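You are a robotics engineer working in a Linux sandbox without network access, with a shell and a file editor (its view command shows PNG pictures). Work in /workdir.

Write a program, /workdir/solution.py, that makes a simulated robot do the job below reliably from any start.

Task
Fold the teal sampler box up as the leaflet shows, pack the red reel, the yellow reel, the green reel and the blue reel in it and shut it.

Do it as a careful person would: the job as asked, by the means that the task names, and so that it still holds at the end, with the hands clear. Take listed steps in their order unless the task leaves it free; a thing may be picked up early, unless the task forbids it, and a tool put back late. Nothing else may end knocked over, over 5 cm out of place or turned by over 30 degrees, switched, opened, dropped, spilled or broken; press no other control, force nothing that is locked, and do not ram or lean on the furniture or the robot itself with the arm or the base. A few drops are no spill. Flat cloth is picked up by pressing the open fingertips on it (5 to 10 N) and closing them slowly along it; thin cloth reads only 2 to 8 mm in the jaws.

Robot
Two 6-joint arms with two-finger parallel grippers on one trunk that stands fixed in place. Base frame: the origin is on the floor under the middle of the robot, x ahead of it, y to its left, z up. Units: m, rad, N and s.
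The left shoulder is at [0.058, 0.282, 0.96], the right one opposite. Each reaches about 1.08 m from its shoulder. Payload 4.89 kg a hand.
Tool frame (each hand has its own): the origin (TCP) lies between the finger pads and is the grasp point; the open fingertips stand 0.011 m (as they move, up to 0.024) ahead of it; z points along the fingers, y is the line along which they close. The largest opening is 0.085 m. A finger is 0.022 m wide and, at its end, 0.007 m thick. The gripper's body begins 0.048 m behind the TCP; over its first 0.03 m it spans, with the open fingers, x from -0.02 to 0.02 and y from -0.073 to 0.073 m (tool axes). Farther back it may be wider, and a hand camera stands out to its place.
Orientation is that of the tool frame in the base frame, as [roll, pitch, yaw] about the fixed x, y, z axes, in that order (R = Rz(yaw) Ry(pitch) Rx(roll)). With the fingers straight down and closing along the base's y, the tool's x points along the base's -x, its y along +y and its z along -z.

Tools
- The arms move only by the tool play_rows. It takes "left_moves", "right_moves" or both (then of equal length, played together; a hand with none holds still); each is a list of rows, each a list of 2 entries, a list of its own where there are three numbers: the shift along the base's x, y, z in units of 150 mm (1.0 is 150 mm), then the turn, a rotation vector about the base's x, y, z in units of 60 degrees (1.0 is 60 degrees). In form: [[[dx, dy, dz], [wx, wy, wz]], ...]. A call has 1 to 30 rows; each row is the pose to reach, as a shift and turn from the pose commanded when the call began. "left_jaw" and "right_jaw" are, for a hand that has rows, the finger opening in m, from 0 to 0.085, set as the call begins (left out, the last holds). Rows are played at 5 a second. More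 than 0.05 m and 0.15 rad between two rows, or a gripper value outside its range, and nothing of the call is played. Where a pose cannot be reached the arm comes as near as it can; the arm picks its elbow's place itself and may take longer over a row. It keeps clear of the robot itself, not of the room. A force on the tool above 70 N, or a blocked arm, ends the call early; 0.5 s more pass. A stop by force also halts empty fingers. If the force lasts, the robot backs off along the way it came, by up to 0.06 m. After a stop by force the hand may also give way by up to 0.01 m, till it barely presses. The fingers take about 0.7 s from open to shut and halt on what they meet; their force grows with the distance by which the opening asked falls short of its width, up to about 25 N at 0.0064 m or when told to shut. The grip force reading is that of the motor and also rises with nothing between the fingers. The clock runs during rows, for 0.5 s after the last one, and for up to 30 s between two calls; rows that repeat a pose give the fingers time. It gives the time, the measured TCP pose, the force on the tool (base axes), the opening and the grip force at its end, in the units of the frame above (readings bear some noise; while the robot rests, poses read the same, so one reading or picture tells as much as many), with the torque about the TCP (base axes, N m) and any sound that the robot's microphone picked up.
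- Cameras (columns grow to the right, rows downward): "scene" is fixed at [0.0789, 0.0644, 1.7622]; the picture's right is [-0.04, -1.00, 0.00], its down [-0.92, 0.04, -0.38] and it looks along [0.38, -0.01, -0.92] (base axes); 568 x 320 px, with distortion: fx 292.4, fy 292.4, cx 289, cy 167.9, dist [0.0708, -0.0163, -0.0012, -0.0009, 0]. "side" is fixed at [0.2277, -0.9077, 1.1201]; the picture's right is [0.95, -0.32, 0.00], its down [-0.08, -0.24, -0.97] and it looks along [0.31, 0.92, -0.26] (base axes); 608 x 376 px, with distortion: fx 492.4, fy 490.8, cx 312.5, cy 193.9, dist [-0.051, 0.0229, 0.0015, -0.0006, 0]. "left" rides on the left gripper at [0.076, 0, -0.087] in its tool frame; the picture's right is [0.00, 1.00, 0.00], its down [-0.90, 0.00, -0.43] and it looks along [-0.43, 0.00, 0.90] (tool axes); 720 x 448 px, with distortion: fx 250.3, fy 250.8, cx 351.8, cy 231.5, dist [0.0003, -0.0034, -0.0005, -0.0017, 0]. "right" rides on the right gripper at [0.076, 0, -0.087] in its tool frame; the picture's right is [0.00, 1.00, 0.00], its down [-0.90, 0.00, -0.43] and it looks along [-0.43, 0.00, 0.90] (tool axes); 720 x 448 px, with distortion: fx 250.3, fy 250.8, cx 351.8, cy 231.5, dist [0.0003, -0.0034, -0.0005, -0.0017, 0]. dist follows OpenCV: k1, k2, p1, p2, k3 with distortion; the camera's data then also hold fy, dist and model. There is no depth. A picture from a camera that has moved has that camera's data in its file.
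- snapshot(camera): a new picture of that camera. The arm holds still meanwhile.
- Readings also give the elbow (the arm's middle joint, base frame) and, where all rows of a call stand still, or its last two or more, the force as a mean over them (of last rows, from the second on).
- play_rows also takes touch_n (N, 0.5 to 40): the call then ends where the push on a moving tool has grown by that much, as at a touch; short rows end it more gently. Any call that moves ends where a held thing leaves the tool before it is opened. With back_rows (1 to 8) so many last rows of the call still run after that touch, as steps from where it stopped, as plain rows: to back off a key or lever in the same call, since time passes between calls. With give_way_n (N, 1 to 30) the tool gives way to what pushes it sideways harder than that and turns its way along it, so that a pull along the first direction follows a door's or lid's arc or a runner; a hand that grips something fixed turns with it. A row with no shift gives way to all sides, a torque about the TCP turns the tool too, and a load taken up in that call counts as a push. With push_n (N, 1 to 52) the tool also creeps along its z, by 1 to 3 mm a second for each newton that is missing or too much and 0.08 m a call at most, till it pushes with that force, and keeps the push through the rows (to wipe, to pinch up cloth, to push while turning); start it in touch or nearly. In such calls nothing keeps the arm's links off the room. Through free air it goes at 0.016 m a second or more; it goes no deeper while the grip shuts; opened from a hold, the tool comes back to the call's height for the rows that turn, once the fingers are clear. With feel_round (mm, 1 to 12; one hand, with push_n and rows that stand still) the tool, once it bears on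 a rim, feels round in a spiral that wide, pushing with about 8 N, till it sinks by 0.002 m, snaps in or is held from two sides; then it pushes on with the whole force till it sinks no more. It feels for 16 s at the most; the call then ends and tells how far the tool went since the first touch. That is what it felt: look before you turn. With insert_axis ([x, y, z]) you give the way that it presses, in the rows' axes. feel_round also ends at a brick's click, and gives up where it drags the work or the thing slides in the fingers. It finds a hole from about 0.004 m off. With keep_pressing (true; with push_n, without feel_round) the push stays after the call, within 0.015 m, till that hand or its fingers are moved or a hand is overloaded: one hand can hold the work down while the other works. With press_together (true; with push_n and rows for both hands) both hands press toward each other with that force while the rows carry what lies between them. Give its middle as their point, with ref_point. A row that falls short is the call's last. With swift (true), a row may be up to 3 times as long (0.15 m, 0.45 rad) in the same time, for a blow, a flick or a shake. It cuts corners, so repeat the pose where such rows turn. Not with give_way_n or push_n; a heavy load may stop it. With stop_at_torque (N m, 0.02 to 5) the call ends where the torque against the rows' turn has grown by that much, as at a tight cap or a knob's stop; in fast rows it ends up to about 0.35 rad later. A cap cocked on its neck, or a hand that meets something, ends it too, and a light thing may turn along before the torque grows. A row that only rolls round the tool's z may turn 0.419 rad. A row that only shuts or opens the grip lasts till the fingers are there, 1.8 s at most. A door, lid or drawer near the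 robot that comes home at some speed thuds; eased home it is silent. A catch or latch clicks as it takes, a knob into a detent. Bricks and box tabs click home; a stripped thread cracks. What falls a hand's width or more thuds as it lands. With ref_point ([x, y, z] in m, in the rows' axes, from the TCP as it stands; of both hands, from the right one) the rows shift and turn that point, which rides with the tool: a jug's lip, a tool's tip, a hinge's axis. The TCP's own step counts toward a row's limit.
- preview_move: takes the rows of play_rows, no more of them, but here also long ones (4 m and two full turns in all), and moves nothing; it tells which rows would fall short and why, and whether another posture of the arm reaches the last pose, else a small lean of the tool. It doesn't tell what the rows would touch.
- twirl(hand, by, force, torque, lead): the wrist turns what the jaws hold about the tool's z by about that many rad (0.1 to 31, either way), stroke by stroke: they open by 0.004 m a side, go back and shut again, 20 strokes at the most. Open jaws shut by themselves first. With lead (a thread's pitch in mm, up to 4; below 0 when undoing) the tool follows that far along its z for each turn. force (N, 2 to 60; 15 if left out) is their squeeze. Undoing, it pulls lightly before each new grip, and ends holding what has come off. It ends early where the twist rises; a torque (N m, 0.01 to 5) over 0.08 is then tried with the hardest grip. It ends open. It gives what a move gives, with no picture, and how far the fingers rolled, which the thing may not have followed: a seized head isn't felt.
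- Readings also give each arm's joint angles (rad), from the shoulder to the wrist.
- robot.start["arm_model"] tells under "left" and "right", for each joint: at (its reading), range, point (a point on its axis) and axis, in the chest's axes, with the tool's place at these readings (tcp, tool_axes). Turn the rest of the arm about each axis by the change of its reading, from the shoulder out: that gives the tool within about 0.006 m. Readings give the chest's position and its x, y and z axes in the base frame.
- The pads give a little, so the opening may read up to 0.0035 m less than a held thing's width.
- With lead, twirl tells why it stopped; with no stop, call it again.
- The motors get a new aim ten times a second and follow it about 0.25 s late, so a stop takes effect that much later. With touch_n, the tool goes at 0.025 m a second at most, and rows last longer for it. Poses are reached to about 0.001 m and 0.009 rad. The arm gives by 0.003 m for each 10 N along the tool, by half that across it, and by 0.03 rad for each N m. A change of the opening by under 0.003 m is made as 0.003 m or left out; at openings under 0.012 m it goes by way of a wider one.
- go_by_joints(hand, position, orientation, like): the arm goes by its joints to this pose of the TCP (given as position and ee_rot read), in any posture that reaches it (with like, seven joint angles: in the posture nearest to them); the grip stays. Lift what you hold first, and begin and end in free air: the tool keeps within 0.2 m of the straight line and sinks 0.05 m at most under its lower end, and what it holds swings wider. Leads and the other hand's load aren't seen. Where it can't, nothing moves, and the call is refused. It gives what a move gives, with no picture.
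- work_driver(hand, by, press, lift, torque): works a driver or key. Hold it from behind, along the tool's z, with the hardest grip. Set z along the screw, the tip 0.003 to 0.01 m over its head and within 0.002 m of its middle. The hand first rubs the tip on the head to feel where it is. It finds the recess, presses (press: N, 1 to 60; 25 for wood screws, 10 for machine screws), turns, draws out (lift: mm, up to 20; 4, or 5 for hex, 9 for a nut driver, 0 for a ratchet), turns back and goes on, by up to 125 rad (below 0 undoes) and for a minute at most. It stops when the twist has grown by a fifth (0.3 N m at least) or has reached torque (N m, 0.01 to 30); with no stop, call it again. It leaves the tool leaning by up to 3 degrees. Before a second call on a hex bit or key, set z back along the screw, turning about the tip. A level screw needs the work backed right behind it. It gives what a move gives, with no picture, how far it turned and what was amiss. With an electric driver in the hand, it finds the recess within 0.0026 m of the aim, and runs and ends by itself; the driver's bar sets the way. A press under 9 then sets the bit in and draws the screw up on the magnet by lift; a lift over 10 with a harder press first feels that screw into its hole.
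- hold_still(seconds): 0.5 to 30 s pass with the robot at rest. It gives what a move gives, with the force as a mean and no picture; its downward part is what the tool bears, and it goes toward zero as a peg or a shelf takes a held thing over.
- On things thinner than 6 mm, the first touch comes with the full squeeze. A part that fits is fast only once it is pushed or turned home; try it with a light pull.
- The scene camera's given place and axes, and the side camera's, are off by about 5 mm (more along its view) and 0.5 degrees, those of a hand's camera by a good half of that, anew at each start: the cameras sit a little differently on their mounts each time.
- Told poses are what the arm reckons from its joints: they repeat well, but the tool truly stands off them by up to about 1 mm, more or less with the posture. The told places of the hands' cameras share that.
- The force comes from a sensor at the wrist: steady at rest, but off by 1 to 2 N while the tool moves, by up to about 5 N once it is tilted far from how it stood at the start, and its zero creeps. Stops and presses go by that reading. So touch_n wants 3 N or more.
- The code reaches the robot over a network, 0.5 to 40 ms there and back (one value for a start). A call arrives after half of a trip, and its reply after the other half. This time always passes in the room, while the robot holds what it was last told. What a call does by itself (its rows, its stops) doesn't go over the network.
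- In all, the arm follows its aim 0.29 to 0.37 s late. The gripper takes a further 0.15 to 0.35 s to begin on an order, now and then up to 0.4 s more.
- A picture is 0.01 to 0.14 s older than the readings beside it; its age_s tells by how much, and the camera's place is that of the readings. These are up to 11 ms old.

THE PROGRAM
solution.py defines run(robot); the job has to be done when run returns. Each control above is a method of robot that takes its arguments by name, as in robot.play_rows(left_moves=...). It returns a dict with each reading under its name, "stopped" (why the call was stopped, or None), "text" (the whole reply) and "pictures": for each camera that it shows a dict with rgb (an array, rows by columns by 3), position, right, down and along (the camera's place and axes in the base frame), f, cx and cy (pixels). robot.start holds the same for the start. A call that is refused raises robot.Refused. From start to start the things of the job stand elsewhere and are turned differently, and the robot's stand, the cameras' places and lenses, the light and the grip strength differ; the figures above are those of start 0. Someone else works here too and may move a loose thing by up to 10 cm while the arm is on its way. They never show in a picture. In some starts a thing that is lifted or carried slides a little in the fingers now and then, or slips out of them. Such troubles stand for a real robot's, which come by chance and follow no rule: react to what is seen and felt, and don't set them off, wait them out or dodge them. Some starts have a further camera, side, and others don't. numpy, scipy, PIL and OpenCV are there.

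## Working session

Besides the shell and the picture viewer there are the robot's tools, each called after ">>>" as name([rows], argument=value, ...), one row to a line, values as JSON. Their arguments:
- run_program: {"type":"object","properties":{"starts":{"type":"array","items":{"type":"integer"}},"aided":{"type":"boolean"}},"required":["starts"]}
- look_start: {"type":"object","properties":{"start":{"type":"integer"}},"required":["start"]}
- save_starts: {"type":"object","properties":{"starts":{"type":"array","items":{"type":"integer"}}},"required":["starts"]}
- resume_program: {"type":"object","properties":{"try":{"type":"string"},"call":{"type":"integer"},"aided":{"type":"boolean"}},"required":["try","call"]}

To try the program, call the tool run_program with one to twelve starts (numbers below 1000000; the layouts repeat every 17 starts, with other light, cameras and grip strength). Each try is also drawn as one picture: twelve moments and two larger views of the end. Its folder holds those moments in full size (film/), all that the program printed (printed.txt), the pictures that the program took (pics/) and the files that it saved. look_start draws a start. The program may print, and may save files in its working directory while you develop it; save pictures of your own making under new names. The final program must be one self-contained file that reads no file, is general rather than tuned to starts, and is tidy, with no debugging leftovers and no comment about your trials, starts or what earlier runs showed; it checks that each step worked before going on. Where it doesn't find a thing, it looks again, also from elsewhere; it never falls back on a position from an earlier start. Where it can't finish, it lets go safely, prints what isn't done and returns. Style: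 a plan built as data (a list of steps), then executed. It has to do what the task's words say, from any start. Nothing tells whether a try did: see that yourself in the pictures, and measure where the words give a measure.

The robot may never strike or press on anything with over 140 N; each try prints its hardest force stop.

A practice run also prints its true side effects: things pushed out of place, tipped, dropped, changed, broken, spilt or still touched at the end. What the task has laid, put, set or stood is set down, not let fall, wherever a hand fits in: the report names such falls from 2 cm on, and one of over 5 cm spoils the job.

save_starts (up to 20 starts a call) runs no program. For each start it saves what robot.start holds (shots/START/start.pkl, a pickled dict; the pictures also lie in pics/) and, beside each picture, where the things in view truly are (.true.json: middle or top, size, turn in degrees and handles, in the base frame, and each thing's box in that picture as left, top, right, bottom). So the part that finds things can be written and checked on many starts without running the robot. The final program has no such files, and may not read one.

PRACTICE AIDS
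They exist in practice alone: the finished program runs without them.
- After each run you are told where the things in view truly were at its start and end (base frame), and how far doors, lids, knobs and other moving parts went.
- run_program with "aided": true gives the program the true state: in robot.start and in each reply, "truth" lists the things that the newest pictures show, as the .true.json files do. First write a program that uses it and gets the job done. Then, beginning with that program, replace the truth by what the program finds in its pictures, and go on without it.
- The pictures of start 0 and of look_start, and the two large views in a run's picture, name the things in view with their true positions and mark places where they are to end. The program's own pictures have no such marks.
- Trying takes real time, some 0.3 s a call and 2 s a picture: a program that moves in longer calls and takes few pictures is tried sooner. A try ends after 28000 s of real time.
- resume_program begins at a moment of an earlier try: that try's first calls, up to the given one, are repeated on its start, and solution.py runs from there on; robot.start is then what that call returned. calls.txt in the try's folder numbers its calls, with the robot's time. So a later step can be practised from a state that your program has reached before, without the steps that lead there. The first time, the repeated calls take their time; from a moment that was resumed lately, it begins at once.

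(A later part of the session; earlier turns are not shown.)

>>> resume_program(try="041_start99", call=208, aided=true)

```text
start 99: the program ran to its end; ended at 479 s after 33 calls; force stops 0; side effects: none; picture: runs/042_start99/film.png
truly, at the start (base frame, m): teal sampler box middle [0.426, -0.18, 0.746], turned -106.0 degrees; red reel middle [0.295, 0.013, 0.761], turned -83.0 degrees; teal sampler box inside top [0.427, -0.181, 0.748], turned -106.0 degrees; yellow reel middle [0.382, 0.003, 0.761], turned 134.0 degrees; green reel middle [0.614, -0.004, 0.761], turned -55.0 degrees; blue reel middle [0.461, 0.001, 0.761], turned -80.0 degrees; corner post middle [0.57, 0.185, 0.768], turned -90.0 degrees; corner post middle [0.57, 0.135, 0.768], turned -90.0 degrees; corner post middle [0.57, 0.235, 0.768], turned -90.0 degrees; side rail middle [0.62, 0.21, 0.753], turned -90.0 degrees; side rail middle [0.668, 0.21, 0.753], turned -90.0 degrees; corner post middle [0.57, 0.285, 0.768], turned -90.0 degrees; light switch rocker middle [0.886, -0.3, 1.143], turned to 7.0 degrees (shut -7.0, open 7.0); end board middle [0.515, 0.06, 0.765], turned 0.0 degrees; teal sampler box right lid wing middle [0.579, -0.321, 0.746], turned to 0.0 degrees (shut 90.0, open 0.0); teal sampler box lid flap middle [0.683, -0.253, 0.746], turned to 0.0 degrees (shut 90.0, open 0.0)
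truly, at the end (base frame, m): teal sampler box middle [0.406, -0.184, 0.746], turned -105.0 degrees; red reel middle [0.373, -0.21, 0.764], turned -54.0 degrees; teal sampler box inside top [0.408, -0.184, 0.748], turned -105.0 degrees; yellow reel middle [0.428, -0.225, 0.764], turned 164.0 degrees; green reel middle [0.392, -0.146, 0.764], turned 41.0 degrees; blue reel middle [0.446, -0.16, 0.764], turned -74.0 degrees; teal sampler box left lid wing middle [0.43, -0.111, 0.775], turned to 92.7 degrees (shut 90.0, open 0.0); teal sampler box right back ear middle [0.458, -0.256, 0.769], turned to 89.4 degrees (shut 90.0, open 0.0); teal sampler box left side middle [0.427, -0.105, 0.769], turned to 89.1 degrees (shut 90.0, open 0.0); teal sampler box right lid wing middle [0.391, -0.259, 0.775], turned to 92.7 degrees (shut 90.0, open 0.0); teal sampler box right side middle [0.385, -0.263, 0.769], turned to 89.1 degrees (shut 90.0, open 0.0); teal sampler box left back ear middle [0.487, -0.147, 0.769], turned to 89.4 degrees (shut 90.0, open 0.0); teal sampler box lid middle [0.413, -0.186, 0.792], turned to 92.3 degrees (shut 90.0, open 0.0); teal sampler box back wall middle [0.476, -0.202, 0.769], turned to 87.1 degrees (shut 90.0, open 0.0); teal sampler box left front ear middle [0.354, -0.115, 0.769], turned to 89.6 degrees (shut 90.0, open 0.0); teal sampler box wall top middle [0.34, -0.166, 0.792], turned to 78.9 degrees (shut 90.0, open 0.0)
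truly, parts that move: light switch rocker turns from -7 (shut) to 7 (open) degrees: 7 at the start, 7 to 7 on the way, 7 at the end; teal sampler box right lid wing turns from 90 (shut) to 0 (open) degrees: 0 at the start, 0 to 169.5 on the way, 92.7 at the end; teal sampler box lid flap turns from 90 (shut) to 0 (open) degrees: 0 at the start, 0 to 122.1 on the way, 87.2 at the end; teal sampler box right back ear turns from 90 (shut) to 0 (open) degrees: 0 at the start, -55.4 to 167.1 on the way, 89.4 at the end; teal sampler box left back ear turns from 90 (shut) to 0 (open) degrees: 0 at the start, -53.4 to 166 on the way, 89.4 at the end; teal sampler box left side turns from 90 (shut) to 0 (open) degrees: 0 at the start, 0 to 153 on the way, 89.1 at the end; teal sampler box back wall turns from 90 (shut) to 0 (open) degrees: -0 at the start, -0.2 to 90.5 on the way, 87.1 at the end; teal sampler box right side turns from 90 (shut) to 0 (open) degrees: 0 at the start, 0 to 153.6 on the way, 89.1 at the end
DONE 478.5
```

```bash
cd /workdir && ls runs/042_start99 && wc -l src/*.py
```

```text
calls.txt
film
film.png
log.txt
pics
printed.txt
solution.py
d_job.py written. python3 w/mk.py [final] [stop=N] [from=RUNPREFIX:STEPINDEX] [hook=file] builds solution.py (dev hooks w/dev.py log to printed.txt; '#S' state lines, '#A' angle data)
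Table: right edge y=-.30+D, front x=.21+D (layout 14 D=(0,-5)).
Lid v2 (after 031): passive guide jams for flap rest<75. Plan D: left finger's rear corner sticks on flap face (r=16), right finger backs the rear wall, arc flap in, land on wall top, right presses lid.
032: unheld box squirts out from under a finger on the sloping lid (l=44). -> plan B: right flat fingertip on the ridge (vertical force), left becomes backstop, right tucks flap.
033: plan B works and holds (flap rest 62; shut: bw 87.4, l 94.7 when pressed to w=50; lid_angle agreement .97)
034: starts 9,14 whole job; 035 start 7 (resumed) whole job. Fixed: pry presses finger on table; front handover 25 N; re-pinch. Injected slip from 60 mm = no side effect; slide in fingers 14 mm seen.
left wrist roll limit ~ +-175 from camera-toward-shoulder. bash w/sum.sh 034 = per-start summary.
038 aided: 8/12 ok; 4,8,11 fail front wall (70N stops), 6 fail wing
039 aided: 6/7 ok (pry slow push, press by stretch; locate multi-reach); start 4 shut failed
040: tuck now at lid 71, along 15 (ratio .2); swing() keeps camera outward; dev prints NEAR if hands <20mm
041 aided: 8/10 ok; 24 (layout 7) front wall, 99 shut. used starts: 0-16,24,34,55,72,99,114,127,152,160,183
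  207 src/a_model.py
  237 src/b_see.py
  119 src/c_arms.py
  722 src/d_job.py
 1285 total
```

```bash
cd /workdir && cat src/d_job.py
```

```text
# ------------------------------------------------------------- the workplace

class Bench:
    """The robot at its table, with what it knows of the box, the reels and the room around them."""

    def __init__(self, robot):
        self.robot, self.arms = robot, Arms(robot)
        self.mounts = {hand: np.zeros(6) for hand in HANDS}
        self.box, self.borders, self.views = None, [], []
        self.reels, self.tops, self.packed = {}, [], {}
        self.latched = False

    def pose(self, hand, u, v, w, lean=(0, 0), camera=None):
        """A fingertip pose given in the box's axes; the camera points outward unless told otherwise."""
        axes = self.box.axes()[:2]
        return self.box.to_base((u, v, w)), tool_turn((camera or (SIGN[hand], 0)) @ axes, lean @ axes)

    def hold_down(self, hand, place, lean, force, toward=(0, 0)):
        """Press a leaning finger on the card. The arm gives, and strays forward as it does, so aim deep and short."""
        depth = force / 2.6
        tip, turn = self.pose(hand, *np.add(place, toward), CARD + 3 - depth, lean)
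        self.go({hand: [(tip - (0.2 * depth, 0, 0), turn)]}, step=4)

    def tip(self, hand):
        return self.box.from_base(self.arms.pose(hand)[0])

    def force(self, hand):
        return self.box.axes() @ self.arms.force(hand)

    def above(self, hand, w):
        """The hand's pose, raised to at least this height."""
        place, turn = self.arms.pose(hand)
        return place + UP * max(0, w - self.tip(hand)[2]), turn

    def go(self, paths, **options):
        """Follow the paths; raises Failed if something is in the way."""
        stopped = self.arms.move(paths, **options)
        if stopped:
            raise Failed(stopped)

    def touch(self, paths):
        """Follow the paths slowly till a hand meets something; tells whether one did."""
        return bool(self.arms.move(paths, step=5, touch_n=4))

    def grip(self, hand, opening, pose=None):
        """Open or shut the fingers, their tips staying in place; gives the opening reached."""
        self.arms.move({hand: [pose or self.arms.pose(hand)]}, jaws={hand: opening}, rest=4)
        return self.arms.opening(hand)

    def rise(self, w, hands=HANDS):
        for _ in range(3):
            if min(self.tip(hand)[2] for hand in hands) > w - 3:
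                return
            self.arms.move({hand: [self.above(hand, w)] for hand in hands}, step=25)

    def snapshots(self, *cameras):
        return [View(camera, self.robot.snapshot(camera=camera)["pictures"][camera], self.mounts,
                     self.arms.opening(camera) if camera in HANDS else 0) for camera in cameras]

    def hover(self, poses, height=70):
        """Lift the hands to this height, take them to the poses with shut fingers, and look from there."""
        self.go({hand: [self.above(hand, height), pose] for hand, pose in poses.items()},
                jaws=dict.fromkeys(poses, 0), rest=2)
        self.arms.settle()
        self.views = self.snapshots(*poses)
        return self.views

    def overview(self, middle, w, outward):
        """Look down on a place with both hands, their cameras outward or toward the robot."""
        return self.hover({hand: (np.array([middle[0], middle[1] - side * (85 if outward else 115), self.box.table + w]),
                                  tool_turn((0, -side, 0) if outward else (-1, 0, 0), (0, 0, 0)))
                           for hand, side in SIGN.items()}, w)

    def steady_panels(self):
        """The panels whose edges show, and whose place on the box is sure."""
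        def flat(name):
            return name is None or self.box.angles[name] == 0 and flat(PANELS[name].parent)

        names = [name for name in PANELS if flat(name) and name not in ("floor", "front wall", "wall top", "back wall")]
        return names + ["floor", "wall top"] * self.latched

    def locate(self, guess):
        """Fit the box to the newest views, from near this pose; tells whether it is there."""
        best, most = self.box.pose, 0
        for reaches in ((8, 3, 1), (16, 8, 3, 1), (28, 16, 8, 3, 1)):
            self.box.pose = guess
            across, along = fit_box(self.box, self.views, self.steady_panels(), reaches)
            if across >= 30 and along >= 22 and across + along > 1.1 * most:
                best, most = self.box.pose, across + along
        self.box.pose = best
        return most > 0

    def look(self, v=0):
        """Find the box and the reels by it from close above; if it isn't where it was, from farther off."""
        self.hover({hand: self.pose(hand, 85 * side, v, 125) for hand, side in SIGN.items()})
        others = [(0, 0), (-60, 60), (-60, -60)]
        found = self.locate(self.box.pose)
        while not found and others:
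            self.overview(self.box.to_base((0, 30, 0))[:2] + others.pop(0), 215, True)
            headings = self.box.pose[2] + np.arange(-45, 46, 3)
            found = self.locate(search_box(self.views, [self.box.table], headings, self.box.angles)[1].pose)
        if not found:
            raise Failed("the box isn't to be seen")
        self.spot_reels(self.views, self.box.to_base((0, 59, 0))[:2], 300)

    def spot_reels(self, views, middle, reach):
        """Note the reels that stand within reach of a place; gives the colours made out."""
        height = self.box.table + REEL_HEIGHT
        self.tops = find_reel_tops(views, height, middle - reach, middle + reach)
        best = {}
        for top in self.tops:
            share, colour = max((share, colour) for colour, share in thread_shares(views, top, height).items())
            if share > best.get(colour, 0.12):
                best[colour], self.reels[colour] = share, top
        return set(best)

    def intrusion(self, points, gap, margins):
        """By how much points come nearer than gap to a reel, or than the margins to the table's borders."""
        points = np.asarray(points)[..., :2]
        reels = [REEL_RADIUS + gap - np.linalg.norm(points - reel, axis=-1) for reel in [*self.reels.values(), *self.tops]]
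        borders = [points @ way - distance + margin for (way, distance), margin in zip(self.borders, margins)]
        return np.maximum(np.max(reels + borders, 0), 0)

    def outline(self, count):
        """Points along the rims of all panels as they stand now, in the base frame."""
        rims = [self.box.folded(name, at_height(np.linspace(a, b, count), CARD))
                for name, panel in PANELS.items() for a, b in zip(panel.outline, np.roll(panel.outline, 1, 0))]
        return self.box.to_base(np.concatenate(rims))


def survey(bench, attempt):
    """Find the blank, the reels, the table's height and borders, and how the hands' cameras sit."""
    arms = bench.arms
    if attempt:
        poses = {hand: arms.pose(hand) for hand in HANDS}
        bench.go({hand: [(place + UP * 40, turn), (np.array([500, -SIGN[hand] * (350 + 60 * attempt), place[2] + 60]), turn)]
                  for hand, (place, turn) in poses.items()})
    scene = bench.snapshots("scene")
    score, box = search_box(scene, range(600, 901, 50))
    if score < 0.45:
        raise Failed("the flat blank isn't to be seen")
    bench.box = box
    views = bench.overview(box.to_base((0, 59, 0))[:2] + (10, 0), 275, False)
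    bench.box = box = search_box(views + scene, box.table + np.arange(-75, 101, 25))[1]
    views = views + bench.overview(box.to_base((0, 59, 0))[:2] - (20, 0), 225, True)
    bench.box = box = search_box(views, box.table + np.arange(-36, 49, 12))[1]
    if min(fit_box(box, views, bench.steady_panels(), (14, 8, 4, 2), mounts=True, table=True)) < 100:
        raise Failed("the pictures don't agree about the blank")

    aside = bench.pose("left", -130, 0, 125)
    bench.go({"left": [aside], "right": [bench.pose("right", 0, 0, 60), bench.pose("right", 0, 0, 18)]})
    touched = bench.touch({"right": [bench.pose("right", 0, 0, w) for w in np.arange(17, -12, -1.5)]})
    box.table += bench.tip("right")[2] - CARD
    if not touched:
        raise Failed("the blank isn't at the height where it was seen")
    fit_box(box, views, bench.steady_panels(), (6, 2, 1), mounts=True)
    bench.borders = [find_border(views, box, heading) for heading in (-90, 180, 0)]
    bench.spot_reels(views, box.to_base((0, 59, 0))[:2], 380)
    bench.look()


# ------------------------------------------------------------------- folding

Fold = namedtuple("Fold", "hand half spots lean overbend seconds rests")
Fold.__doc__ = """How a panel that lies flat is folded up.

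The hand works with shut fingers, half as thick as given, at one of the spots; each is
a place on the crease and the place where the other hand, leaning as given, holds the
card down. Card springs back, so the panel is held at the overbend angle for some
seconds, after which it has to rest within the given range.
"""

FOLDS = {
    "inner wall": Fold("right", 6, [((12, -123), (-42, 25))], (-20, 0), None, None, None),
    "flap": Fold("right", 5.5, [((u + 8, 250), (u - 5, 145)) for u in (0, -25, 25)], (-20, -12), 128, 0, (55, 74)),
    **{hand + " side": Fold(hand, 11, [((81.5 * side, v), (-25 * side, v)) for v in (0, -15, 15, -30, 30, -45, 45)],
                            (-15 * side, 0), 158, 6, (82, 96)) for hand, side in SIGN.items()},
    **{hand + " wing": Fold(hand, 11, [((77 * side, v), (-25 * side, v - 10)) for v in (196, 184, 208, 172, 220)],
                            (-15 * side, 0), 174, 2, (90, 104)) for hand, side in SIGN.items()},
}


def spot_costs(bench, name, shifts):
    """How cramped each of a fold's spots would be with the box shifted like this."""
    fold, panel, costs = FOLDS[name], PANELS[name], []
    for rank, (crease, holder) in enumerate(fold.spots):
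        finger = bench.box.to_base((*(crease + panel.out * (panel.length + 4 + fold.half)), 0))[:2] + shifts
        holder = bench.box.to_base((*holder, 0))[:2] + shifts
        costs.append(bench.intrusion(finger, 22, (-100, 15, 38)) + bench.intrusion(holder, 0, (20, 20, 0)) + 0.3 * rank)
    return np.array(costs)


def slide(bench, shift):
    """Draw the box over the table with a finger on its floor."""
    way = bench.box.axes()[:2, :2] @ (shift + 2.5 * unit(shift))
    hand = "right" if way[0] > 0 else "left"
    side = SIGN[hand]

    def finger(share, w):
        return bench.pose(hand, *(share * way - (10 * side, 0)), w, (15 * side, 0))

    bench.go({OTHER[hand]: [bench.pose(OTHER[hand], -190 * side, 0, 125)], hand: [finger(0, 70), finger(0, 10)]})
    bench.go({hand: [finger(0, w) for w in (6, 4, 2.5, 1.5, 1.5)] + [finger(1, 1.5)] * 3 + [finger(1, 10)]}, step=6)
    bench.box.pose = bench.box.pose + (*shift, 0)


def make_room(bench, attempt, names, v):
    """Slide the box to where these folds have the table under them and room for the fingers."""
    shifts = grid((-120, -120), (121, 121), 5).reshape(-1, 2)
    outline = bench.outline(6)[::2, None, :2]
    floor = bench.box.to_base(at_height(PANELS["floor"].outline, 0))[:, None, :2]
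    cost = (sum(spot_costs(bench, name, shifts).min(0) for name in names)
            + bench.intrusion(outline + shifts, 6, (-100, -100, 10)).max(0)
            + bench.intrusion(outline + shifts / 2, 0, (-100, -100, 0)).max(0)
            + 0.5 * bench.intrusion(floor + shifts, 0, (0, 5, 0)).max(0))
    best = np.argmin(cost + 0.04 * np.linalg.norm(shifts, axis=1))
    if cost[len(cost) // 2] - cost[best] < 4:
        return
    goal = bench.box.pose[:2] + shifts[best]
    for _ in range(4):
        shift = goal - bench.box.pose[:2]
        if np.linalg.norm(shift) < 5:
            return
        slide(bench, shift * min(1, 70 / np.linalg.norm(shift)))
        bench.look(v)
    raise Failed("the box doesn't slide")


class Stroke:
    """The poses of a fold's two hands at its roomiest spot, and the moves that all folds share."""

    def __init__(self, bench, name):
        self.bench, self.fold, self.panel = bench, FOLDS[name], PANELS[name]
        self.hand, self.other, self.length = self.fold.hand, OTHER[self.fold.hand], self.panel.length
        self.crease, self.held = self.fold.spots[np.argmin(spot_costs(bench, name, 0))]

    def at(self, out, w):
        """The finger with its near face this far out from the crease."""
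        return self.bench.pose(self.hand, *(self.crease + self.panel.out * (out + self.fold.half)), w)

    def on(self, angle, radius, lower=0):
        """The finger with its corner on the underside of the panel, when that is folded by this angle."""
        c, s = cos_sin(angle)
        return self.at(radius * c + CARD / 2 * s, CARD / 2 * (1 - c) + radius * s - lower)

    def holder(self, w):
        return self.bench.pose(self.other, *self.held, w, self.fold.lean)

    def push(self):
        return self.bench.force(self.hand)[:2] @ self.panel.out

    def set_down(self):
        """Set the finger on the table beside the panel's edge and hold the card down; gives the finger's height."""
        bench, out = self.bench, self.length + 4
        bench.go({self.hand: [self.at(out, 75), self.at(out, 40)], self.other: [self.holder(75), self.holder(40)]})
        bench.touch({self.hand: [self.at(out, w) for w in (5, 3, 2, 1, 0, -1, -2, -3)], self.other: [self.holder(11)]})
        w = bench.tip(self.hand)[2]
        if w > 2:
            raise Failed("something is under the fingers")
        bench.hold_down(self.other, self.held, self.fold.lean, 40, 1.5 * self.panel.out)
        return w

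    def pry(self, w, push, top):
        """Press against the flat panel's edge and take it up to the top angle by friction, so that it stays ajar."""
        bench, radius = self.bench, self.length - push / 3
        # The finger must stay down on the table; the farther the arm is stretched, the more it gives.
        low = w - np.interp(bench.arms.stretch(self.hand), (320, 520), (0.3, 2))
        bench.go({self.hand: [self.at(self.length + 1, w), self.at(self.length, low)]}, step=0.8)
        for _ in range(3):
            bench.go({self.hand: [self.at(radius, low), self.at(radius, max(low, w - 0.8))]}, step=0.8, rest=1)
            missing = push - self.push()
            radius -= np.clip(missing / 3, -2, 3)
            if missing < 5:
                break
        bench.go({self.hand: [self.on(angle, radius, 0.8 - w) for angle in (0, 0, *range(5, top + 1, 5))]})
        lifted = np.linalg.norm(bench.force(self.hand)) > 2.5
        bench.go({self.hand: [self.on(top - 15, self.length - 2), self.on(top - 35, self.length + 4),
                              self.at(self.length + 4, 14), self.at(self.length + 3, 2.5)]}, step=12)
        if not lifted:
            raise Failed("the card's edge slipped off the finger")


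def measure(bench, name, low=0, high=130):
    """Read a panel's angle off the newest views."""
    angle = best_angles(bench.box, bench.views, [name], [{name: angle} for angle in range(low, high)])[name]
    bench.box.angles[name] = angle if angle > 2 else 0
    return angle


def fold_up(bench, attempt, name, v):
< truncated lines 293-419 >
...ks >= clicks
    if not bench.latched:
        raise Failed("the tabs didn't click home")
    bench.box.angles.update({"front wall": 89.4, "wall top": 80, "inner wall": 99})
    bench.look(100)


def on_lid(back, lid, along, inward):
    """(v, w) of a point along the lid and inward of it, with the back wall and the lid at these angles."""
    angles = {"back wall": back, "lid": lid}
    return Box(0, 0, 0, 0).folded("lid", np.array([0, PANELS["lid"].crease[1] + along, CARD / 2 + inward]), angles)[1:]


def raise_back(bench, attempt):
    """Take the lid by its right wing and swing it up, which creases the back wall."""
    facing = bench.box.facing

    def tongs(angle, lean, off=0):
        c, s = cos_sin(lean)
        v, w = on_lid(angle, 0, 80, 24)
        tip, turn = bench.pose("right", 76, v + (10 - off) * s, w - (10 - off) * c, (0, -lean), (0, -facing))
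        wing_slant = np.radians(-5 * facing) * np.array([0, *cos_sin(angle)]) @ bench.box.axes()
        return tip, Rotation.from_rotvec(wing_slant) * turn

    def holder(w):
        return bench.pose("left", -15, 10, w, (-20, -10))

    bench.go({"left": [holder(125), holder(70), holder(12)], "right": [tongs(0, 0, 110), tongs(0, 0, 55), tongs(0, 0)]},
             jaws={"right": 50}, step=25)
    bench.hold_down("left", (-15, 10), (-20, -10), 27)
    if not 1 < bench.grip("right", 0, tongs(0, 0)) < 7:
        raise Failed("the wing isn't between the fingers")
    bench.box.angles.update({"back wall": 34, "lid": 5})
    bench.go({"right": [tongs(angle, angle / 2) for angle in range(10, 91, 10)]}, step=25, rest=3)
    bench.go({"right": [tongs(angle, 45) for angle in (80, 70, 60)]}, step=25)
    held = bench.arms.opening("right") > 1
    bench.grip("right", 40, tongs(60, 45))
    for _ in range(2):
        if not bench.arms.move({"right": [tongs(60, 45, 65)]}):
            break
    bench.look(-30)
    if not held:
        raise Failed("the wing slipped out of the fingers")


# ------------------------------------------------------------------- packing

SLOTS = {"red": (33, -23), "yellow": (33, 32), "green": (-33, -23), "blue": (-33, 32)}
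CARRY_HEIGHT, REEL_JAW, GRIP_DEPTH = 80, 58, 7


def obstacles(bench, colour):
    """Points on what a hand has to keep off while it handles this reel."""
    table = bench.box.table
    rim = REEL_RADIUS * np.stack(cos_sin(np.arange(0, 360, 20)), -1)
    others = {**bench.reels, **{name: bench.box.to_base((*place, 0))[:2] for name, place in bench.packed.items()}}
    points = [at_height(place + rim, table + REEL_HEIGHT + CARD) for name, place in others.items() if name != colour]
    way, distance = bench.borders[-1]
    line = np.arange(-500, 500, 15)[:, None] * way[::-1] * (1, -1)
    points += [at_height(line + way * (distance + 0.4 * w), table + w) for w in range(0, 200, 25)]
    return np.concatenate(points + [bench.outline(16)])


def roomiest_way(points, tips, headings, enough):
    """Of these headings of the hand's camera, the first that keeps the hand enough off the points at all the tips."""
    ways = [np.array([*cos_sin(heading), 0]) for heading in headings]
    gaps = [min(hand_gap(points, tip, way, REEL_JAW) for tip in tips) for way in ways]
    return ways[np.argmax(np.minimum(gaps, enough))]


def seek_reel(bench, colour):
    """Look for a reel from several sides, where it was last and around the box; gives its middle and its axis."""
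    box = bench.box.pose[:2]
    near = bench.reels.get(colour, box + (0, 150))
    for place in (0.7 * near + 0.3 * box, box + (0, 200), box + (-100, 0), box + (120, 0)):
        place[0] = np.clip(place[0], 330, bench.borders[-1][1] - 50)
        views = bench.overview(place - (30, 0), 160, True) + bench.overview(place + (40, 0), 160, False)
        cover, middle, axis = fit_reel(views, colour, bench.box.table, place - 220, place + 220)
        if colour in bench.spot_reels(views, place, 300) and cover < 0.25:
            return at_height(bench.reels[colour], bench.box.table + (CARD + REEL_HEIGHT) / 2), UP
        if cover > 0.1:
            bench.reels[colour] = middle[:2]
            return middle, axis
    raise Failed("the reel isn't to be seen")


def top_near(views, middle, reach):
    """The middle of the standing reel that the views show within reach of this one; None if there is none."""
    tops = find_reel_tops(views, middle[2] + REEL_HEIGHT / 2, middle[:2] - 50, middle[:2] + 50)
    return next((at_height(top, middle[2]) for top in tops if np.linalg.norm(top - middle[:2]) < reach), None)


def take_reel(bench, attempt, colour):
    """Grip a reel and lift it to beside the box. Gives the hand, and the lean at which it will stand the reel up."""
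    box, arms = bench.box, bench.arms
    if attempt or colour not in bench.reels:
        middle, axis = seek_reel(bench, colour)
    else:
        middle, axis = at_height(bench.reels[colour], box.table + REEL_HEIGHT / 2), UP
    u, v, w = box.from_base(middle)
    hand = "left" if u < 90 else "right"
    side, other, height = SIGN[hand], OTHER[hand], max(CARRY_HEIGHT, w + 35)
    above = box.to_base((u, v, height))
    gate = box.to_base((side * max(abs(u), 150), 20, height)) if v > 20 and abs(u) > 90 else above

    standing = axis[2] > 0.94
    if standing:
        headings = -side * np.roll([135, 45, 155, 115, 65, 180, 90], -attempt)
    else:
        bearing = -side * np.degrees(np.arctan2(axis[1], axis[0]))
        headings = -side * ((bearing + np.array([0, 90]) - 50) % 180 + 50)
    way = roomiest_way(obstacles(bench, colour), [middle - UP * GRIP_DEPTH, *np.linspace(gate, above, 5)], headings,
                       10 if standing else 0)
    tilt = 0 if standing or abs(unit(axis[:2]) @ way[:2]) < 0.7 else np.degrees(np.arctan2(axis @ way, axis[2]))
    tilt += 180 * (tilt < -75)
    lean = np.clip(tilt, -30, 15)
    turn = tool_turn(way, lean * way)
    start = bench.above(hand, height + 12)[0]
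    bench.go({hand: [(np.append(gate[:2], start[2]), turn), (above, turn)],
              other: [bench.pose(other, -side * 230, -30, max(125, bench.tip(other)[2]))]}, jaws={hand: REEL_JAW}, rest=2)
    if standing:
        middle = top_near(bench.snapshots(hand), middle, 20)
        if middle is None:
            raise Failed("the reel has been moved")

    tip = middle + turn.apply(UP * (GRIP_DEPTH if standing else 12))
    bench.go({hand: [(tip + UP * (31 if standing else 45), turn)]})
    held = not bench.touch({hand: [(tip, turn)]}) or arms.pose(hand)[0][2] < middle[2]
    held = held and 27 < bench.grip(hand, 20) < 52
    if not held:
        bench.grip(hand, REEL_JAW)
    lost = arms.move({hand: [bench.above(hand, height), (gate, turn)]}, step=25)
    if not held or lost or arms.opening(hand) < 27:
        raise Failed("the reel slipped out of the fingers" if held else "the reel isn't in the fingers")
    return hand, np.clip(lean - tilt, -35, 15)


def pack_reel(bench, attempt, colour):
    """Take a reel from above and stand it in its quarter of the box, or as near to that as there is room."""
    box, arms = bench.box, bench.arms
    bench.packed.pop(colour, None)
    hand, lean = take_reel(bench, attempt, colour)
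    spots = grid((-37, -27), (38, 39), 1).reshape(-1, 2)
    crowding = sum(np.maximum(50 - np.linalg.norm(spots - place, axis=1), 0) for place in bench.packed.values())
    slot = box.to_base(at_height(spots[np.argmin(np.linalg.norm(spots - SLOTS[colour], axis=1) + 9 * crowding)],
                                 CARD + REEL_HEIGHT / 2))
    toward_robot = box.pose[2] + 180 * (box.facing > 0)
    way = roomiest_way(obstacles(bench, colour), [slot - UP * GRIP_DEPTH], toward_robot + np.array([0, -12, 12, -24, 24]), 5)
    tip, turn = slot - UP * GRIP_DEPTH, tool_turn(way, lean * way)
    bench.reels[colour] = (arms.pose(hand)[0] + slot)[:2] / 2
    if arms.move({hand: [(np.append(tip[:2], arms.pose(hand)[0][2]), turn)]}, step=25) or arms.opening(hand) < 27:
        raise Failed("the reel slipped out of the fingers")
    bench.touch({hand: [(tip + UP * w, turn) for w in (6, 4, 2, 1, 0, -1, -2, -3, -4)]})
    bench.grip(hand, REEL_JAW - 4)
    bench.reels[colour] = slot[:2]
    bench.rise(CARRY_HEIGHT, [hand])
    middle = top_near(bench.snapshots(hand), slot, 10)
    if middle is None:
        raise Failed("the reel doesn't stand in its place")
    bench.packed[colour] = box.from_base(middle)[:2]


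def check_reels(bench, attempt):
    """Make sure that all four reels still stand in the box, clear of where the wings and the flap go."""
    if not attempt:
        bench.look(-30)
    views = bench.hover({hand: bench.pose(hand, 75 * side, 0, 125, camera=(0, -bench.box.facing))
                         for hand, side in SIGN.items()})
    for colour in COLOURS:
        place = bench.box.to_base((*bench.packed.get(colour, SLOTS[colour]), CARD + REEL_HEIGHT / 2))
        middle = top_near(views, place, 15)
        if middle is None or np.any(np.abs(bench.box.from_base(middle)[:2] - (0, 7)) > (48, 41)):
            pack_reel(bench, attempt + 1, colour)
            raise Failed(f"the {colour} reel had to be set again")


# ------------------------------------------------------------------ shutting

def tuck_flap(bench):
    """Swing the lid over and bend its flap into the box. The left finger holds the box, then backs it.

    The lid's crease, as long as it is fresh, is stiff enough to take the back wall upright with it.
    """
    box = bench.box
    creased = box.angles["lid"] > 20

    def holder(w):
        return bench.pose("left", -25, -70, w, (-18, -18), (0, -1))

    def backing(u, v, w):
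        return bench.pose("left", u, v, w, (-15, 8))

    def finger(v, w, lean=(12, 0)):
        return bench.pose("right", 15, v, w, lean, (0, -box.facing))

    def by_ridge(slope, v=1, w=2, back=77 if creased else 90):
        back = min(back, slope - 8)
        return finger(*on_lid(back, slope - back, PANELS["lid"].length, 0) + (v, w))

    def on_flap(lid, flap, along=15):
        point = at_height(PANELS["flap"].crease + (0, along), 0)
        _, v, w = box.folded("flap", point, {"back wall": 90, "lid": lid, "flap": flap})
        return finger(v - 10.6, w - 2.8, (0, -15))

    def gently(path, step):
        bench.go({"right": path}, step=step)
        if np.linalg.norm(bench.force("right")) > 12:
            raise Failed("the lid catches on something")

    start = on_lid(box.angles["back wall"], box.angles["lid"], PANELS["lid"].length, 0) + (35, -30)
    bench.go({"left": [holder(125), holder(80), holder(54)],
              "right": [bench.above("right", 215), finger(start[0], 215), finger(*start)]}, step=45)
    bench.go({"left": [holder(39)]}, step=3)
    box.angles.update({"back wall": 50, "lid": 40})
    gently([by_ridge(slope, 12.5, -20) for slope in (48, 58, 68, 78, 90) if not creased] + [by_ridge(102, 14, -15)], 25)
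    gently([by_ridge(110, 16, -10), by_ridge(120, 15, -4)], 20)
    gently([by_ridge(127, 10), by_ridge(132), by_ridge(136)], 20)
    bench.go({"left": [holder(56)]}, step=15)
    bench.go({"left": [backing(-150, -70, 80), backing(-150, 120, 80), backing(15, 120, 60), backing(15, 105, 37)],
              "right": [by_ridge(145), by_ridge(152)]})
    bench.go({"left": [backing(15, 92, 37), backing(15, 82, 37)], "right": [by_ridge(152), by_ridge(152, back=90)]}, step=6)
    rest = box.angles["flap"] - 4
    gently([by_ridge(156, back=90), on_flap(66, rest, 0), *(on_flap(66.5, flap) for flap in np.linspace(rest, 103, 4))], 5)
    gently([on_flap(72, 108), *[on_flap(79, 110)] * 4], 4)
    if bench.force("right")[1] > -1.5:
        raise Failed("the flap slipped off the finger")
    bench.go({"right": [finger(-71, 50, (0, -15)), finger(-71, 44, (0, -15))]}, step=3)


def shut_lid(bench, attempt):
    """Tuck the flap in, press the lid down flush with the walls, and see that it stays so."""
    def finger(u, v, w):
        return bench.pose("left", u, v, w, (-25, 12))

    tuck_flap(bench)
    bench.go({"left": [finger(15, 92, 42), finger(0, 90, 65), finger(-45, -10, 85)]}, step=25)
    bench.go({"left": [finger(-45, -10, 62)]}, step=8)
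    turn = bench.arms.pose("right")[1]
    bench.go({"right": [(bench.box.to_base(place), turn) for place in ((15, -72, 52), (15, -85, 55), (40, -100, 90))]}, step=15)
    bench.go({"left": [finger(-45, -10, 53)]}, step=4, rest=10)
    bench.go({"left": [finger(-45, -10, 75)]}, step=10)
    angle, agreement = lid_angle(bench.box, bench.overview(bench.box.pose[:2] + (50, 0), 170, False))
    if agreement < 0.6 or not 88 < angle < 96:
        raise Failed("the lid doesn't stay shut")


# ------------------------------------------------------------------ the plan

Step = namedtuple("Step", "what action arguments tries", defaults=((), 3))

PLAN = [
    Step("find the blank", survey),
    Step("make room for the walls", make_room, (("left side", "right side", "inner wall"), 0)),
    Step("fold the right side up", fold_up, ("right side", 0)),
    Step("fold the left side up", fold_up, ("left side", 0)),
    Step("fold the left ears in", fold_ears, ("left",)),
    Step("fold the right ears in", fold_ears, ("right",)),
    Step("fold the front wall up and lock it", fold_front),
    Step("make room for the lid", make_room, (("left wing", "right wing", "flap"), 100)),
    Step("crease the right wing", fold_up, ("right wing", 130)),
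    Step("crease the left wing", fold_up, ("left wing", 130)),
    Step("crease the flap", fold_up, ("flap", 130)),
    Step("fold the back wall up", raise_back),
    *(Step(f"pack the {colour} reel", pack_reel, (colour,), 8) for colour in COLOURS),
    Step("check the reels", check_reels, (), 5),
    Step("shut the lid", shut_lid),
]


def let_go(bench):
    """Set down or release whatever a hand holds, and lift both hands clear."""
    arms = bench.arms
    for hand in HANDS:
        opening = arms.opening(hand)
        if opening > arms.jaw[hand] + 1.5:
            if opening > 30:
                place, turn = arms.pose(hand)
                bench.touch({hand: [(place - UP * bench.tip(hand)[2], turn)]})
            bench.grip(hand, min(opening + 14, 85))
    if bench.box:
        bench.rise(max(CARRY_HEIGHT, bench.outline(2)[:, 2].max() - bench.box.table + 25))


def carry_out(bench, step):
    """Try a step till its checks pass; gives what was last amiss if they never do."""
    for attempt in range(step.tries):
        try:
            if attempt and bench.borders:
                bench.look(-30)
            return step.action(bench, attempt, *step.arguments)
        except (Failed, bench.robot.Refused) as trouble:
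            amiss = str(trouble)
            print(f"{step.what}: {amiss}")
            let_go(bench)
    return amiss


def run(robot):
    bench = Bench(robot)
    for index, step in enumerate(PLAN):
        if carry_out(bench, step):
            print("Not done: " + "; ".join(rest.what for rest in PLAN[index:]) + ".")
            return
    print("The box is folded, packed and shut.")
```

```bash
cd /workdir && sed -n 290,422p src/d_job.py
```

```text
def fold_up(bench, attempt, name, v):
    """Crease a side, a wing or the flap so that it stands up by itself."""
    if attempt:
        make_room(bench, attempt, [name], v)
    stroke, angle = Stroke(bench, name), bench.box.angles[name]
    fold, length = stroke.fold, stroke.length
    low, high = fold.rests
    w = stroke.set_down()
    if angle < 12:
        bench.box.angles[name] = 1
        stroke.pry(w, 17 + 2 * attempt, 55)
    again = angle > 60
    overbend = min(fold.overbend + 4 * again, 175)
    path = [stroke.at(length - 5, 2.5), *(stroke.on(angle, length - 1, length / 3) for angle in (35, 50, 70)),
            *(stroke.on(angle, length - 9) for angle in np.linspace(90, overbend, 5))]
    bench.box.angles[name] = 90
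    bench.go({fold.hand: path}, step=8)
    if fold.seconds + again:
        bench.arms.wait(fold.seconds + again * attempt)
    bench.go({fold.hand: [stroke.on(overbend - 20, length - 6), stroke.on(overbend - 50, length + 7)]}, step=12)
    bench.look(v)
    if not low <= measure(bench, name) <= high:
        raise Failed(f"it rests at {bench.box.angles[name]:.0f} degrees")


def fold_ears(bench, attempt, hand):
    """Crease the two ears of a side inward, then set that side upright again."""
    side, other, angles = SIGN[hand], OTHER[hand], bench.box.angles
    ears = {hand + " front ear": (-1, 158), hand + " back ear": (1, 166)}

    def finger(u, v, w):
        # Beside the ear that is nearer to the robot, the wrist leans away from the shoulder.
        lean = np.interp(u, (65, 110), (0, 12)) * (v * bench.box.facing < -60)
        return bench.pose(hand, side * u, v, w, (0, lean * bench.box.facing))

    def holder(w):
        return bench.pose(other, -side * 38, 0, w, (-side * 20, 0))

    def behind(end, angle, w=8):
        c, s = cos_sin(angle)
        return finger(82 - 38 * s + 1.5 * c + 11 * np.clip(3 * c, -1, 1),
                      end * (68.5 + 38 * c + 1.5 * s + 7 * np.clip(3 * s, -1, 1)), w)

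    bench.go({hand: [finger(122, -100, 70)], other: [holder(70), holder(12)]})
    bench.hold_down(other, (-side * 38, 0), (-side * 20, 0), 22)
    for name, (end, overbend) in ears.items():
        if angles[name] < 70:
            u, v = min(((122, 100), (122, 110), (117, 94), (110, 86)),
                       key=lambda spot: bench.intrusion(finger(spot[0], end * spot[1], 0)[0], 16, (-200,)))
            bench.go({hand: [finger(u, end * v, 65), finger(u, end * v, 40)]}, step=30)
            if bench.arms.move({hand: [finger(u, end * v, 8)]}, step=5, touch_n=10):
                raise Failed("something is under the fingers")
            overbend = min(overbend + 6 * attempt, 174)
            bench.go({hand: [behind(end, angle) for angle in np.linspace(0, overbend, 12)]}, step=14, rest=2)
            bench.go({hand: [behind(end, overbend - 30), behind(end, overbend - 35, 65)]}, step=25)
    bench.go({hand: [finger(115, 0, 65)] + [finger(u, 0, 37) for u in (115, 103, 90, 90, 90, 110)]})
    bench.look()
    upright = measure(bench, hand + " side", 60, 110)
    turned = [measure(bench, name, -30) for name in ears]
    if not (84 <= upright <= 96 and 70 <= min(turned) and max(turned) <= 100):
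        raise Failed(f"the side rests at {upright:.0f} degrees, its ears at {turned[0]:.0f} and {turned[1]:.0f}")


def roll_front(bench, attempt):
    """Raise the front wall and roll its inner wall over the ears; the right finger ends on the floor behind it."""
    stroke, angles = Stroke(bench, "inner wall"), bench.box.angles
    if attempt:
        angles.update(best_angles(bench.box, bench.views, ["front wall", "inner wall"], [
            {"front wall": front, "wall top": bend / 3, "inner wall": bend / 1.5}
            for front in range(0, 76, 4) for bend in range(0, 121, 4)]))
    raised, slope = angles["front wall"], angles["front wall"] + angles["wall top"] + angles["inner wall"]
    w = stroke.set_down()
    angles["inner wall"] = 45
    if slope < 14:
        stroke.pry(w, 16 + 2 * attempt, 75)
    if slope < 72 or raised < 12:
        rising = [(-166, 3), (-162, 14), (-156, 27), (-147, 39), (-136, 50), (-119, 63), (-96, 76), (-68, 83), (-48, 77)]
        over = [(-36, 64), (-29, 50), (-30, 38, 5)]
    else:
        rising = [(-140, 4), (-116, 16), (-100, 28), (-80, 42), (-76, 54)]
        over = [(-62, 55), (-48, 52), (-38, 46), (-32, 38, 5)]

    def finger(v, w, lean=0):
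        return bench.pose("right", 30, v, w, (min(lean, 10), lean))

    guard = {"touch_n": 25} if attempt else {}
    bench.go({"right": [bench.pose("right", 12, v, w) for v, w in rising] + [finger(*place) for place in over]},
             step=10, rest=2, **guard)
    if not attempt and bench.force("right")[2] < 1.5:
        raise Failed("the front wall hasn't come up")
    bench.go({"right": [finger(-36, 29, 10), finger(-41, 20, 15), *(finger(-43, w, 15) for w in (10, 6, 2, -1)),
                        finger(-42, -4, 15)]}, step=8)


def fold_front(bench, attempt):
    """Fold the double front wall, pinch it together and press on it till its tabs click into the floor."""
    arms = bench.arms
    clicks = arms.clicks + 2

    def finger(v, w, lean=0):
        return bench.pose("right", 30, v, w, (10, lean))

    def on_wall(v, depth):
        return finger(v + 2.5 - 0.12 * max(depth, 0) * bench.box.facing, 51 - depth)

    def tongs(v, w):
        return bench.pose("left", -35, v, w, (-12, 0))

    roll_front(bench, attempt)
    bench.rise(70, ["left"])
    bench.go({"left": [tongs(-62, 70)] * 3 + [tongs(-62, 12), tongs(-62, 7)]}, jaws={"left": 42}, step=25)
    for w in (6, 5, 4):
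        if bench.grip("left", 0, tongs(-67.5, w)) < 14:
            break
        bench.grip("left", 30, tongs(-64, w))
    if not 6 < arms.opening("left") < 14:
        bench.grip("left", 50)
        bench.rise(90, ["left"])
        raise Failed("the double wall isn't between the fingers")
    v = bench.tip("left")[1]
    bench.go({"right": [finger(-35, 30, 15), finger(-40, 62), on_wall(v, -9)]}, step=20)
    bench.go({"right": [on_wall(v, 9)]}, step=4, rest=2)
    for opening, depth in ((9, 10), (13, 12), (4, 14), (12, 16), (4, 17), (13, 18), (4, 19), (12, 20)):
        if arms.clicks < clicks:
            arms.move({"left": [tongs(v, 6)], "right": [on_wall(v, depth)]}, jaws={"left": opening}, rest=4)
    bench.grip("left", 40, tongs(v, 10))
    bench.rise(70)
    bench.latched = arms.clicks >= clicks
    if not bench.latched:
        raise Failed("the tabs didn't click home")
    bench.box.angles.update({"front wall": 89.4, "wall top": 80, "inner wall": 99})
```

```bash
cd /workdir && cat src/c_arms.py; cat w/mk.py; cat w/sum.sh; cat w/l2.sh
```

```text
# -------------------------------------------------------------------- moving

def tip_ahead(opening):
    """How far the fingertips stand ahead of the TCP; they swing on links."""
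    link = 57.15
    return 24 - link + np.sqrt(link ** 2 - (opening / 2 - 5.3) ** 2)


def tool_turn(camera_way, lean):
    """Fingers down, the camera toward camera_way, the wrist leaning toward lean by its length."""
    x = unit(camera_way)
    upright = Rotation.from_matrix(np.stack([x, np.cross(-UP, x), -UP], 1))
    return Rotation.from_rotvec(np.cross(UP, np.radians(lean))) * upright


def swing(hand, start, goal):
    """The rotation vector from start to goal, the way round that keeps the camera off the other hand."""
    turn = (goal * start.inv()).as_rotvec()
    inward = SIGN[hand] * (Rotation.from_rotvec(turn / 2) * start).apply((1, 0, 0))[1]
    return turn - 2 * np.pi * unit(turn) if np.linalg.norm(turn) > 1.5 and inward > 0.5 else turn


def hand_gap(points, tip, camera_way, opening):
    """How far the nearest of these points stays from an upright hand."""
    x, y, up = np.array([camera_way, np.cross(UP, camera_way), UP]) @ (points - tip).T
    span = np.interp(up, (0, 35, 70), (opening / 2 + 7, opening / 2 + 17, 72))
    back = np.interp(up, (35, 45, 95, 105), (11, 20, 20, 45))
    front = np.interp(up, (35, 45, 80, 90), (11, 20, 20, 100))
    return np.max([np.abs(y) - span, x - front, -x - back, -up], 0).min()


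class Arms:
    """Plays paths of the fingertips. A pose is (tip in the base frame, rotation)."""

    def __init__(self, robot):
        self.robot, self.reading = robot, robot.start
        self.jaw = {hand: min(self.opening(hand), 85) for hand in HANDS}
        self.aim = {hand: self.tcp(hand) for hand in HANDS}
        self.zero = dict.fromkeys(HANDS, 0)
        self.clicks = 0

    def tcp(self, hand):
        return (1000 * np.array(self.reading[hand + "_position"]),
                Rotation.from_euler("xyz", self.reading[hand + "_ee_rot"]))

    def pose(self, hand):
        place, turn = self.tcp(hand)
        return place + turn.apply(UP * tip_ahead(self.jaw[hand])), turn

    def stretch(self, hand):
        """How far the hand is from its shoulder, seen from above."""
        return np.linalg.norm(self.tcp(hand)[0][:2] - (58, -282 * SIGN[hand]))

    def opening(self, hand):
        return 1000 * self.reading[hand + "_opening"]

    def force(self, hand):
        reading = self.reading.get(hand + "_mean force", self.reading[hand + "_contact_force"])
        return np.array(reading) - self.zero[hand]

    def settle(self):
        """With both hands at rest in free air: zero the forces and drop any drift of the aims."""
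        for hand in HANDS:
            self.zero[hand] += self.force(hand)
            (place, turn), (aim, facing) = self.tcp(hand), self.aim[hand]
            if np.linalg.norm(place - aim) > 1.2 or (turn * facing.inv()).magnitude() > 0.012:
                self.aim[hand] = place, turn

    def note(self, reply):
        self.reading = reply
        self.clicks += sum(line.count("click") for line in reply["text"].splitlines() if line.startswith("heard"))

    def wait(self, seconds):
        self.note(self.robot.hold_still(seconds=seconds))

    def rows(self, paths, step):
        """TCP poses along the paths, a row apart, the hands passing their waypoints together."""
        ahead = {hand: UP * tip_ahead(self.jaw[hand]) for hand in paths}
        now = {hand: (self.aim[hand][0] + self.aim[hand][1].apply(ahead[hand]), self.aim[hand][1]) for hand in paths}
        rows = {hand: [] for hand in paths}
        for index in range(max(map(len, paths.values()))):
            goal = {hand: path[min(index, len(path) - 1)] for hand, path in paths.items()}
            shift = {hand: goal[hand][0] - now[hand][0] for hand in paths}
            turn = {hand: swing(hand, now[hand][1], goal[hand][1]) for hand in paths}
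            count = 1 + int(max(max(np.linalg.norm(shift[hand]) / step, np.linalg.norm(turn[hand]) / 0.14)
                                for hand in paths))
            for hand in paths:
                for share in np.arange(1, count + 1) / count:
                    rotation = Rotation.from_rotvec(turn[hand] * share) * now[hand][1]
                    rows[hand].append((now[hand][0] + shift[hand] * share - rotation.apply(ahead[hand]), rotation))
            now = goal
        return rows

    def move(self, paths, step=40, rest=0, jaws=None, **options):
        """Follow the paths at step mm a row. Gives the reason if the robot stopped early."""
        for hand, opening in (jaws or {}).items():
            self.jaw[hand] = opening
            options[hand + "_jaw"] = opening / 1000
        rows = {hand: way + way[-1:] * rest for hand, way in self.rows(paths, step).items()}
        while any(rows.values()):
            for hand, way in rows.items():
                origin, facing = self.aim[hand]
                options[hand + "_moves"] = [
                    [((place - origin) / 150).tolist(), ((turn * facing.inv()).as_rotvec() * 3 / np.pi).tolist()]
                    for place, turn in way[:30]]
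            self.note(self.robot.play_rows(**options))
            if self.reading["stopped"]:
                self.aim = {hand: self.tcp(hand) for hand in HANDS}
                return self.reading["stopped"]
            for hand, way in rows.items():
                self.aim[hand], rows[hand] = way[:30][-1], way[30:]
            short = [hand for hand in paths if hand + " hand out of reach" in self.reading["text"]
                     and np.linalg.norm(self.tcp(hand)[0] - self.aim[hand][0]) > 2]
            if short:
                self.aim.update({hand: self.tcp(hand) for hand in short})
                return "the arm doesn't reach there"
        return None
# mk.py [final] [stop=N] [from=RUNDIR:INDEX] [hook=FILE]
import sys,glob,json
A=dict(a.split('=') for a in sys.argv[1:] if '=' in a)
s=''.join(open(f).read() for f in sorted(glob.glob('/workdir/src/*.py')))
if 'final' not in sys.argv:
    R=None
    if 'from' in A:
        d,i=A['from'].split(':'); d=glob.glob('/workdir/runs/'+d+'*')[0]
        R=[r for r in (json.loads(l[3:]) for l in open(d+'/log.txt') if l.startswith('#S')) if r['index']==int(i)][0]; print(d.split('/')[-1],'call',R['call'])
    s+=open('/workdir/w/dev.py').read().replace("'.\\n' * 1500","' ' * 4000")+'RESUME=%r\nSTOP=%s\n'%(R,A.get('stop'))
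    if 'hook' in A: s+=open(A['hook']).read()
compile(s,'s','exec'); open('/workdir/solution.py','w').write(s); print(len(s.splitlines()),'lines')
#!/bin/bash
for d in /workdir/runs/$1_start*; do echo "--- $(basename $d)"; grep -vE '^(#|==|  [0-9 ]|\.$)' $d/log.txt | sed -E 's/^ +//' | cut -c1-200; done
W=${W:-220} bash /workdir/w/log.sh $1 $2 $3 | sed -E 's/[RYGB]=\([^)]*\) //g; s/[lr][fb]e=[0-9.]* //g'
```

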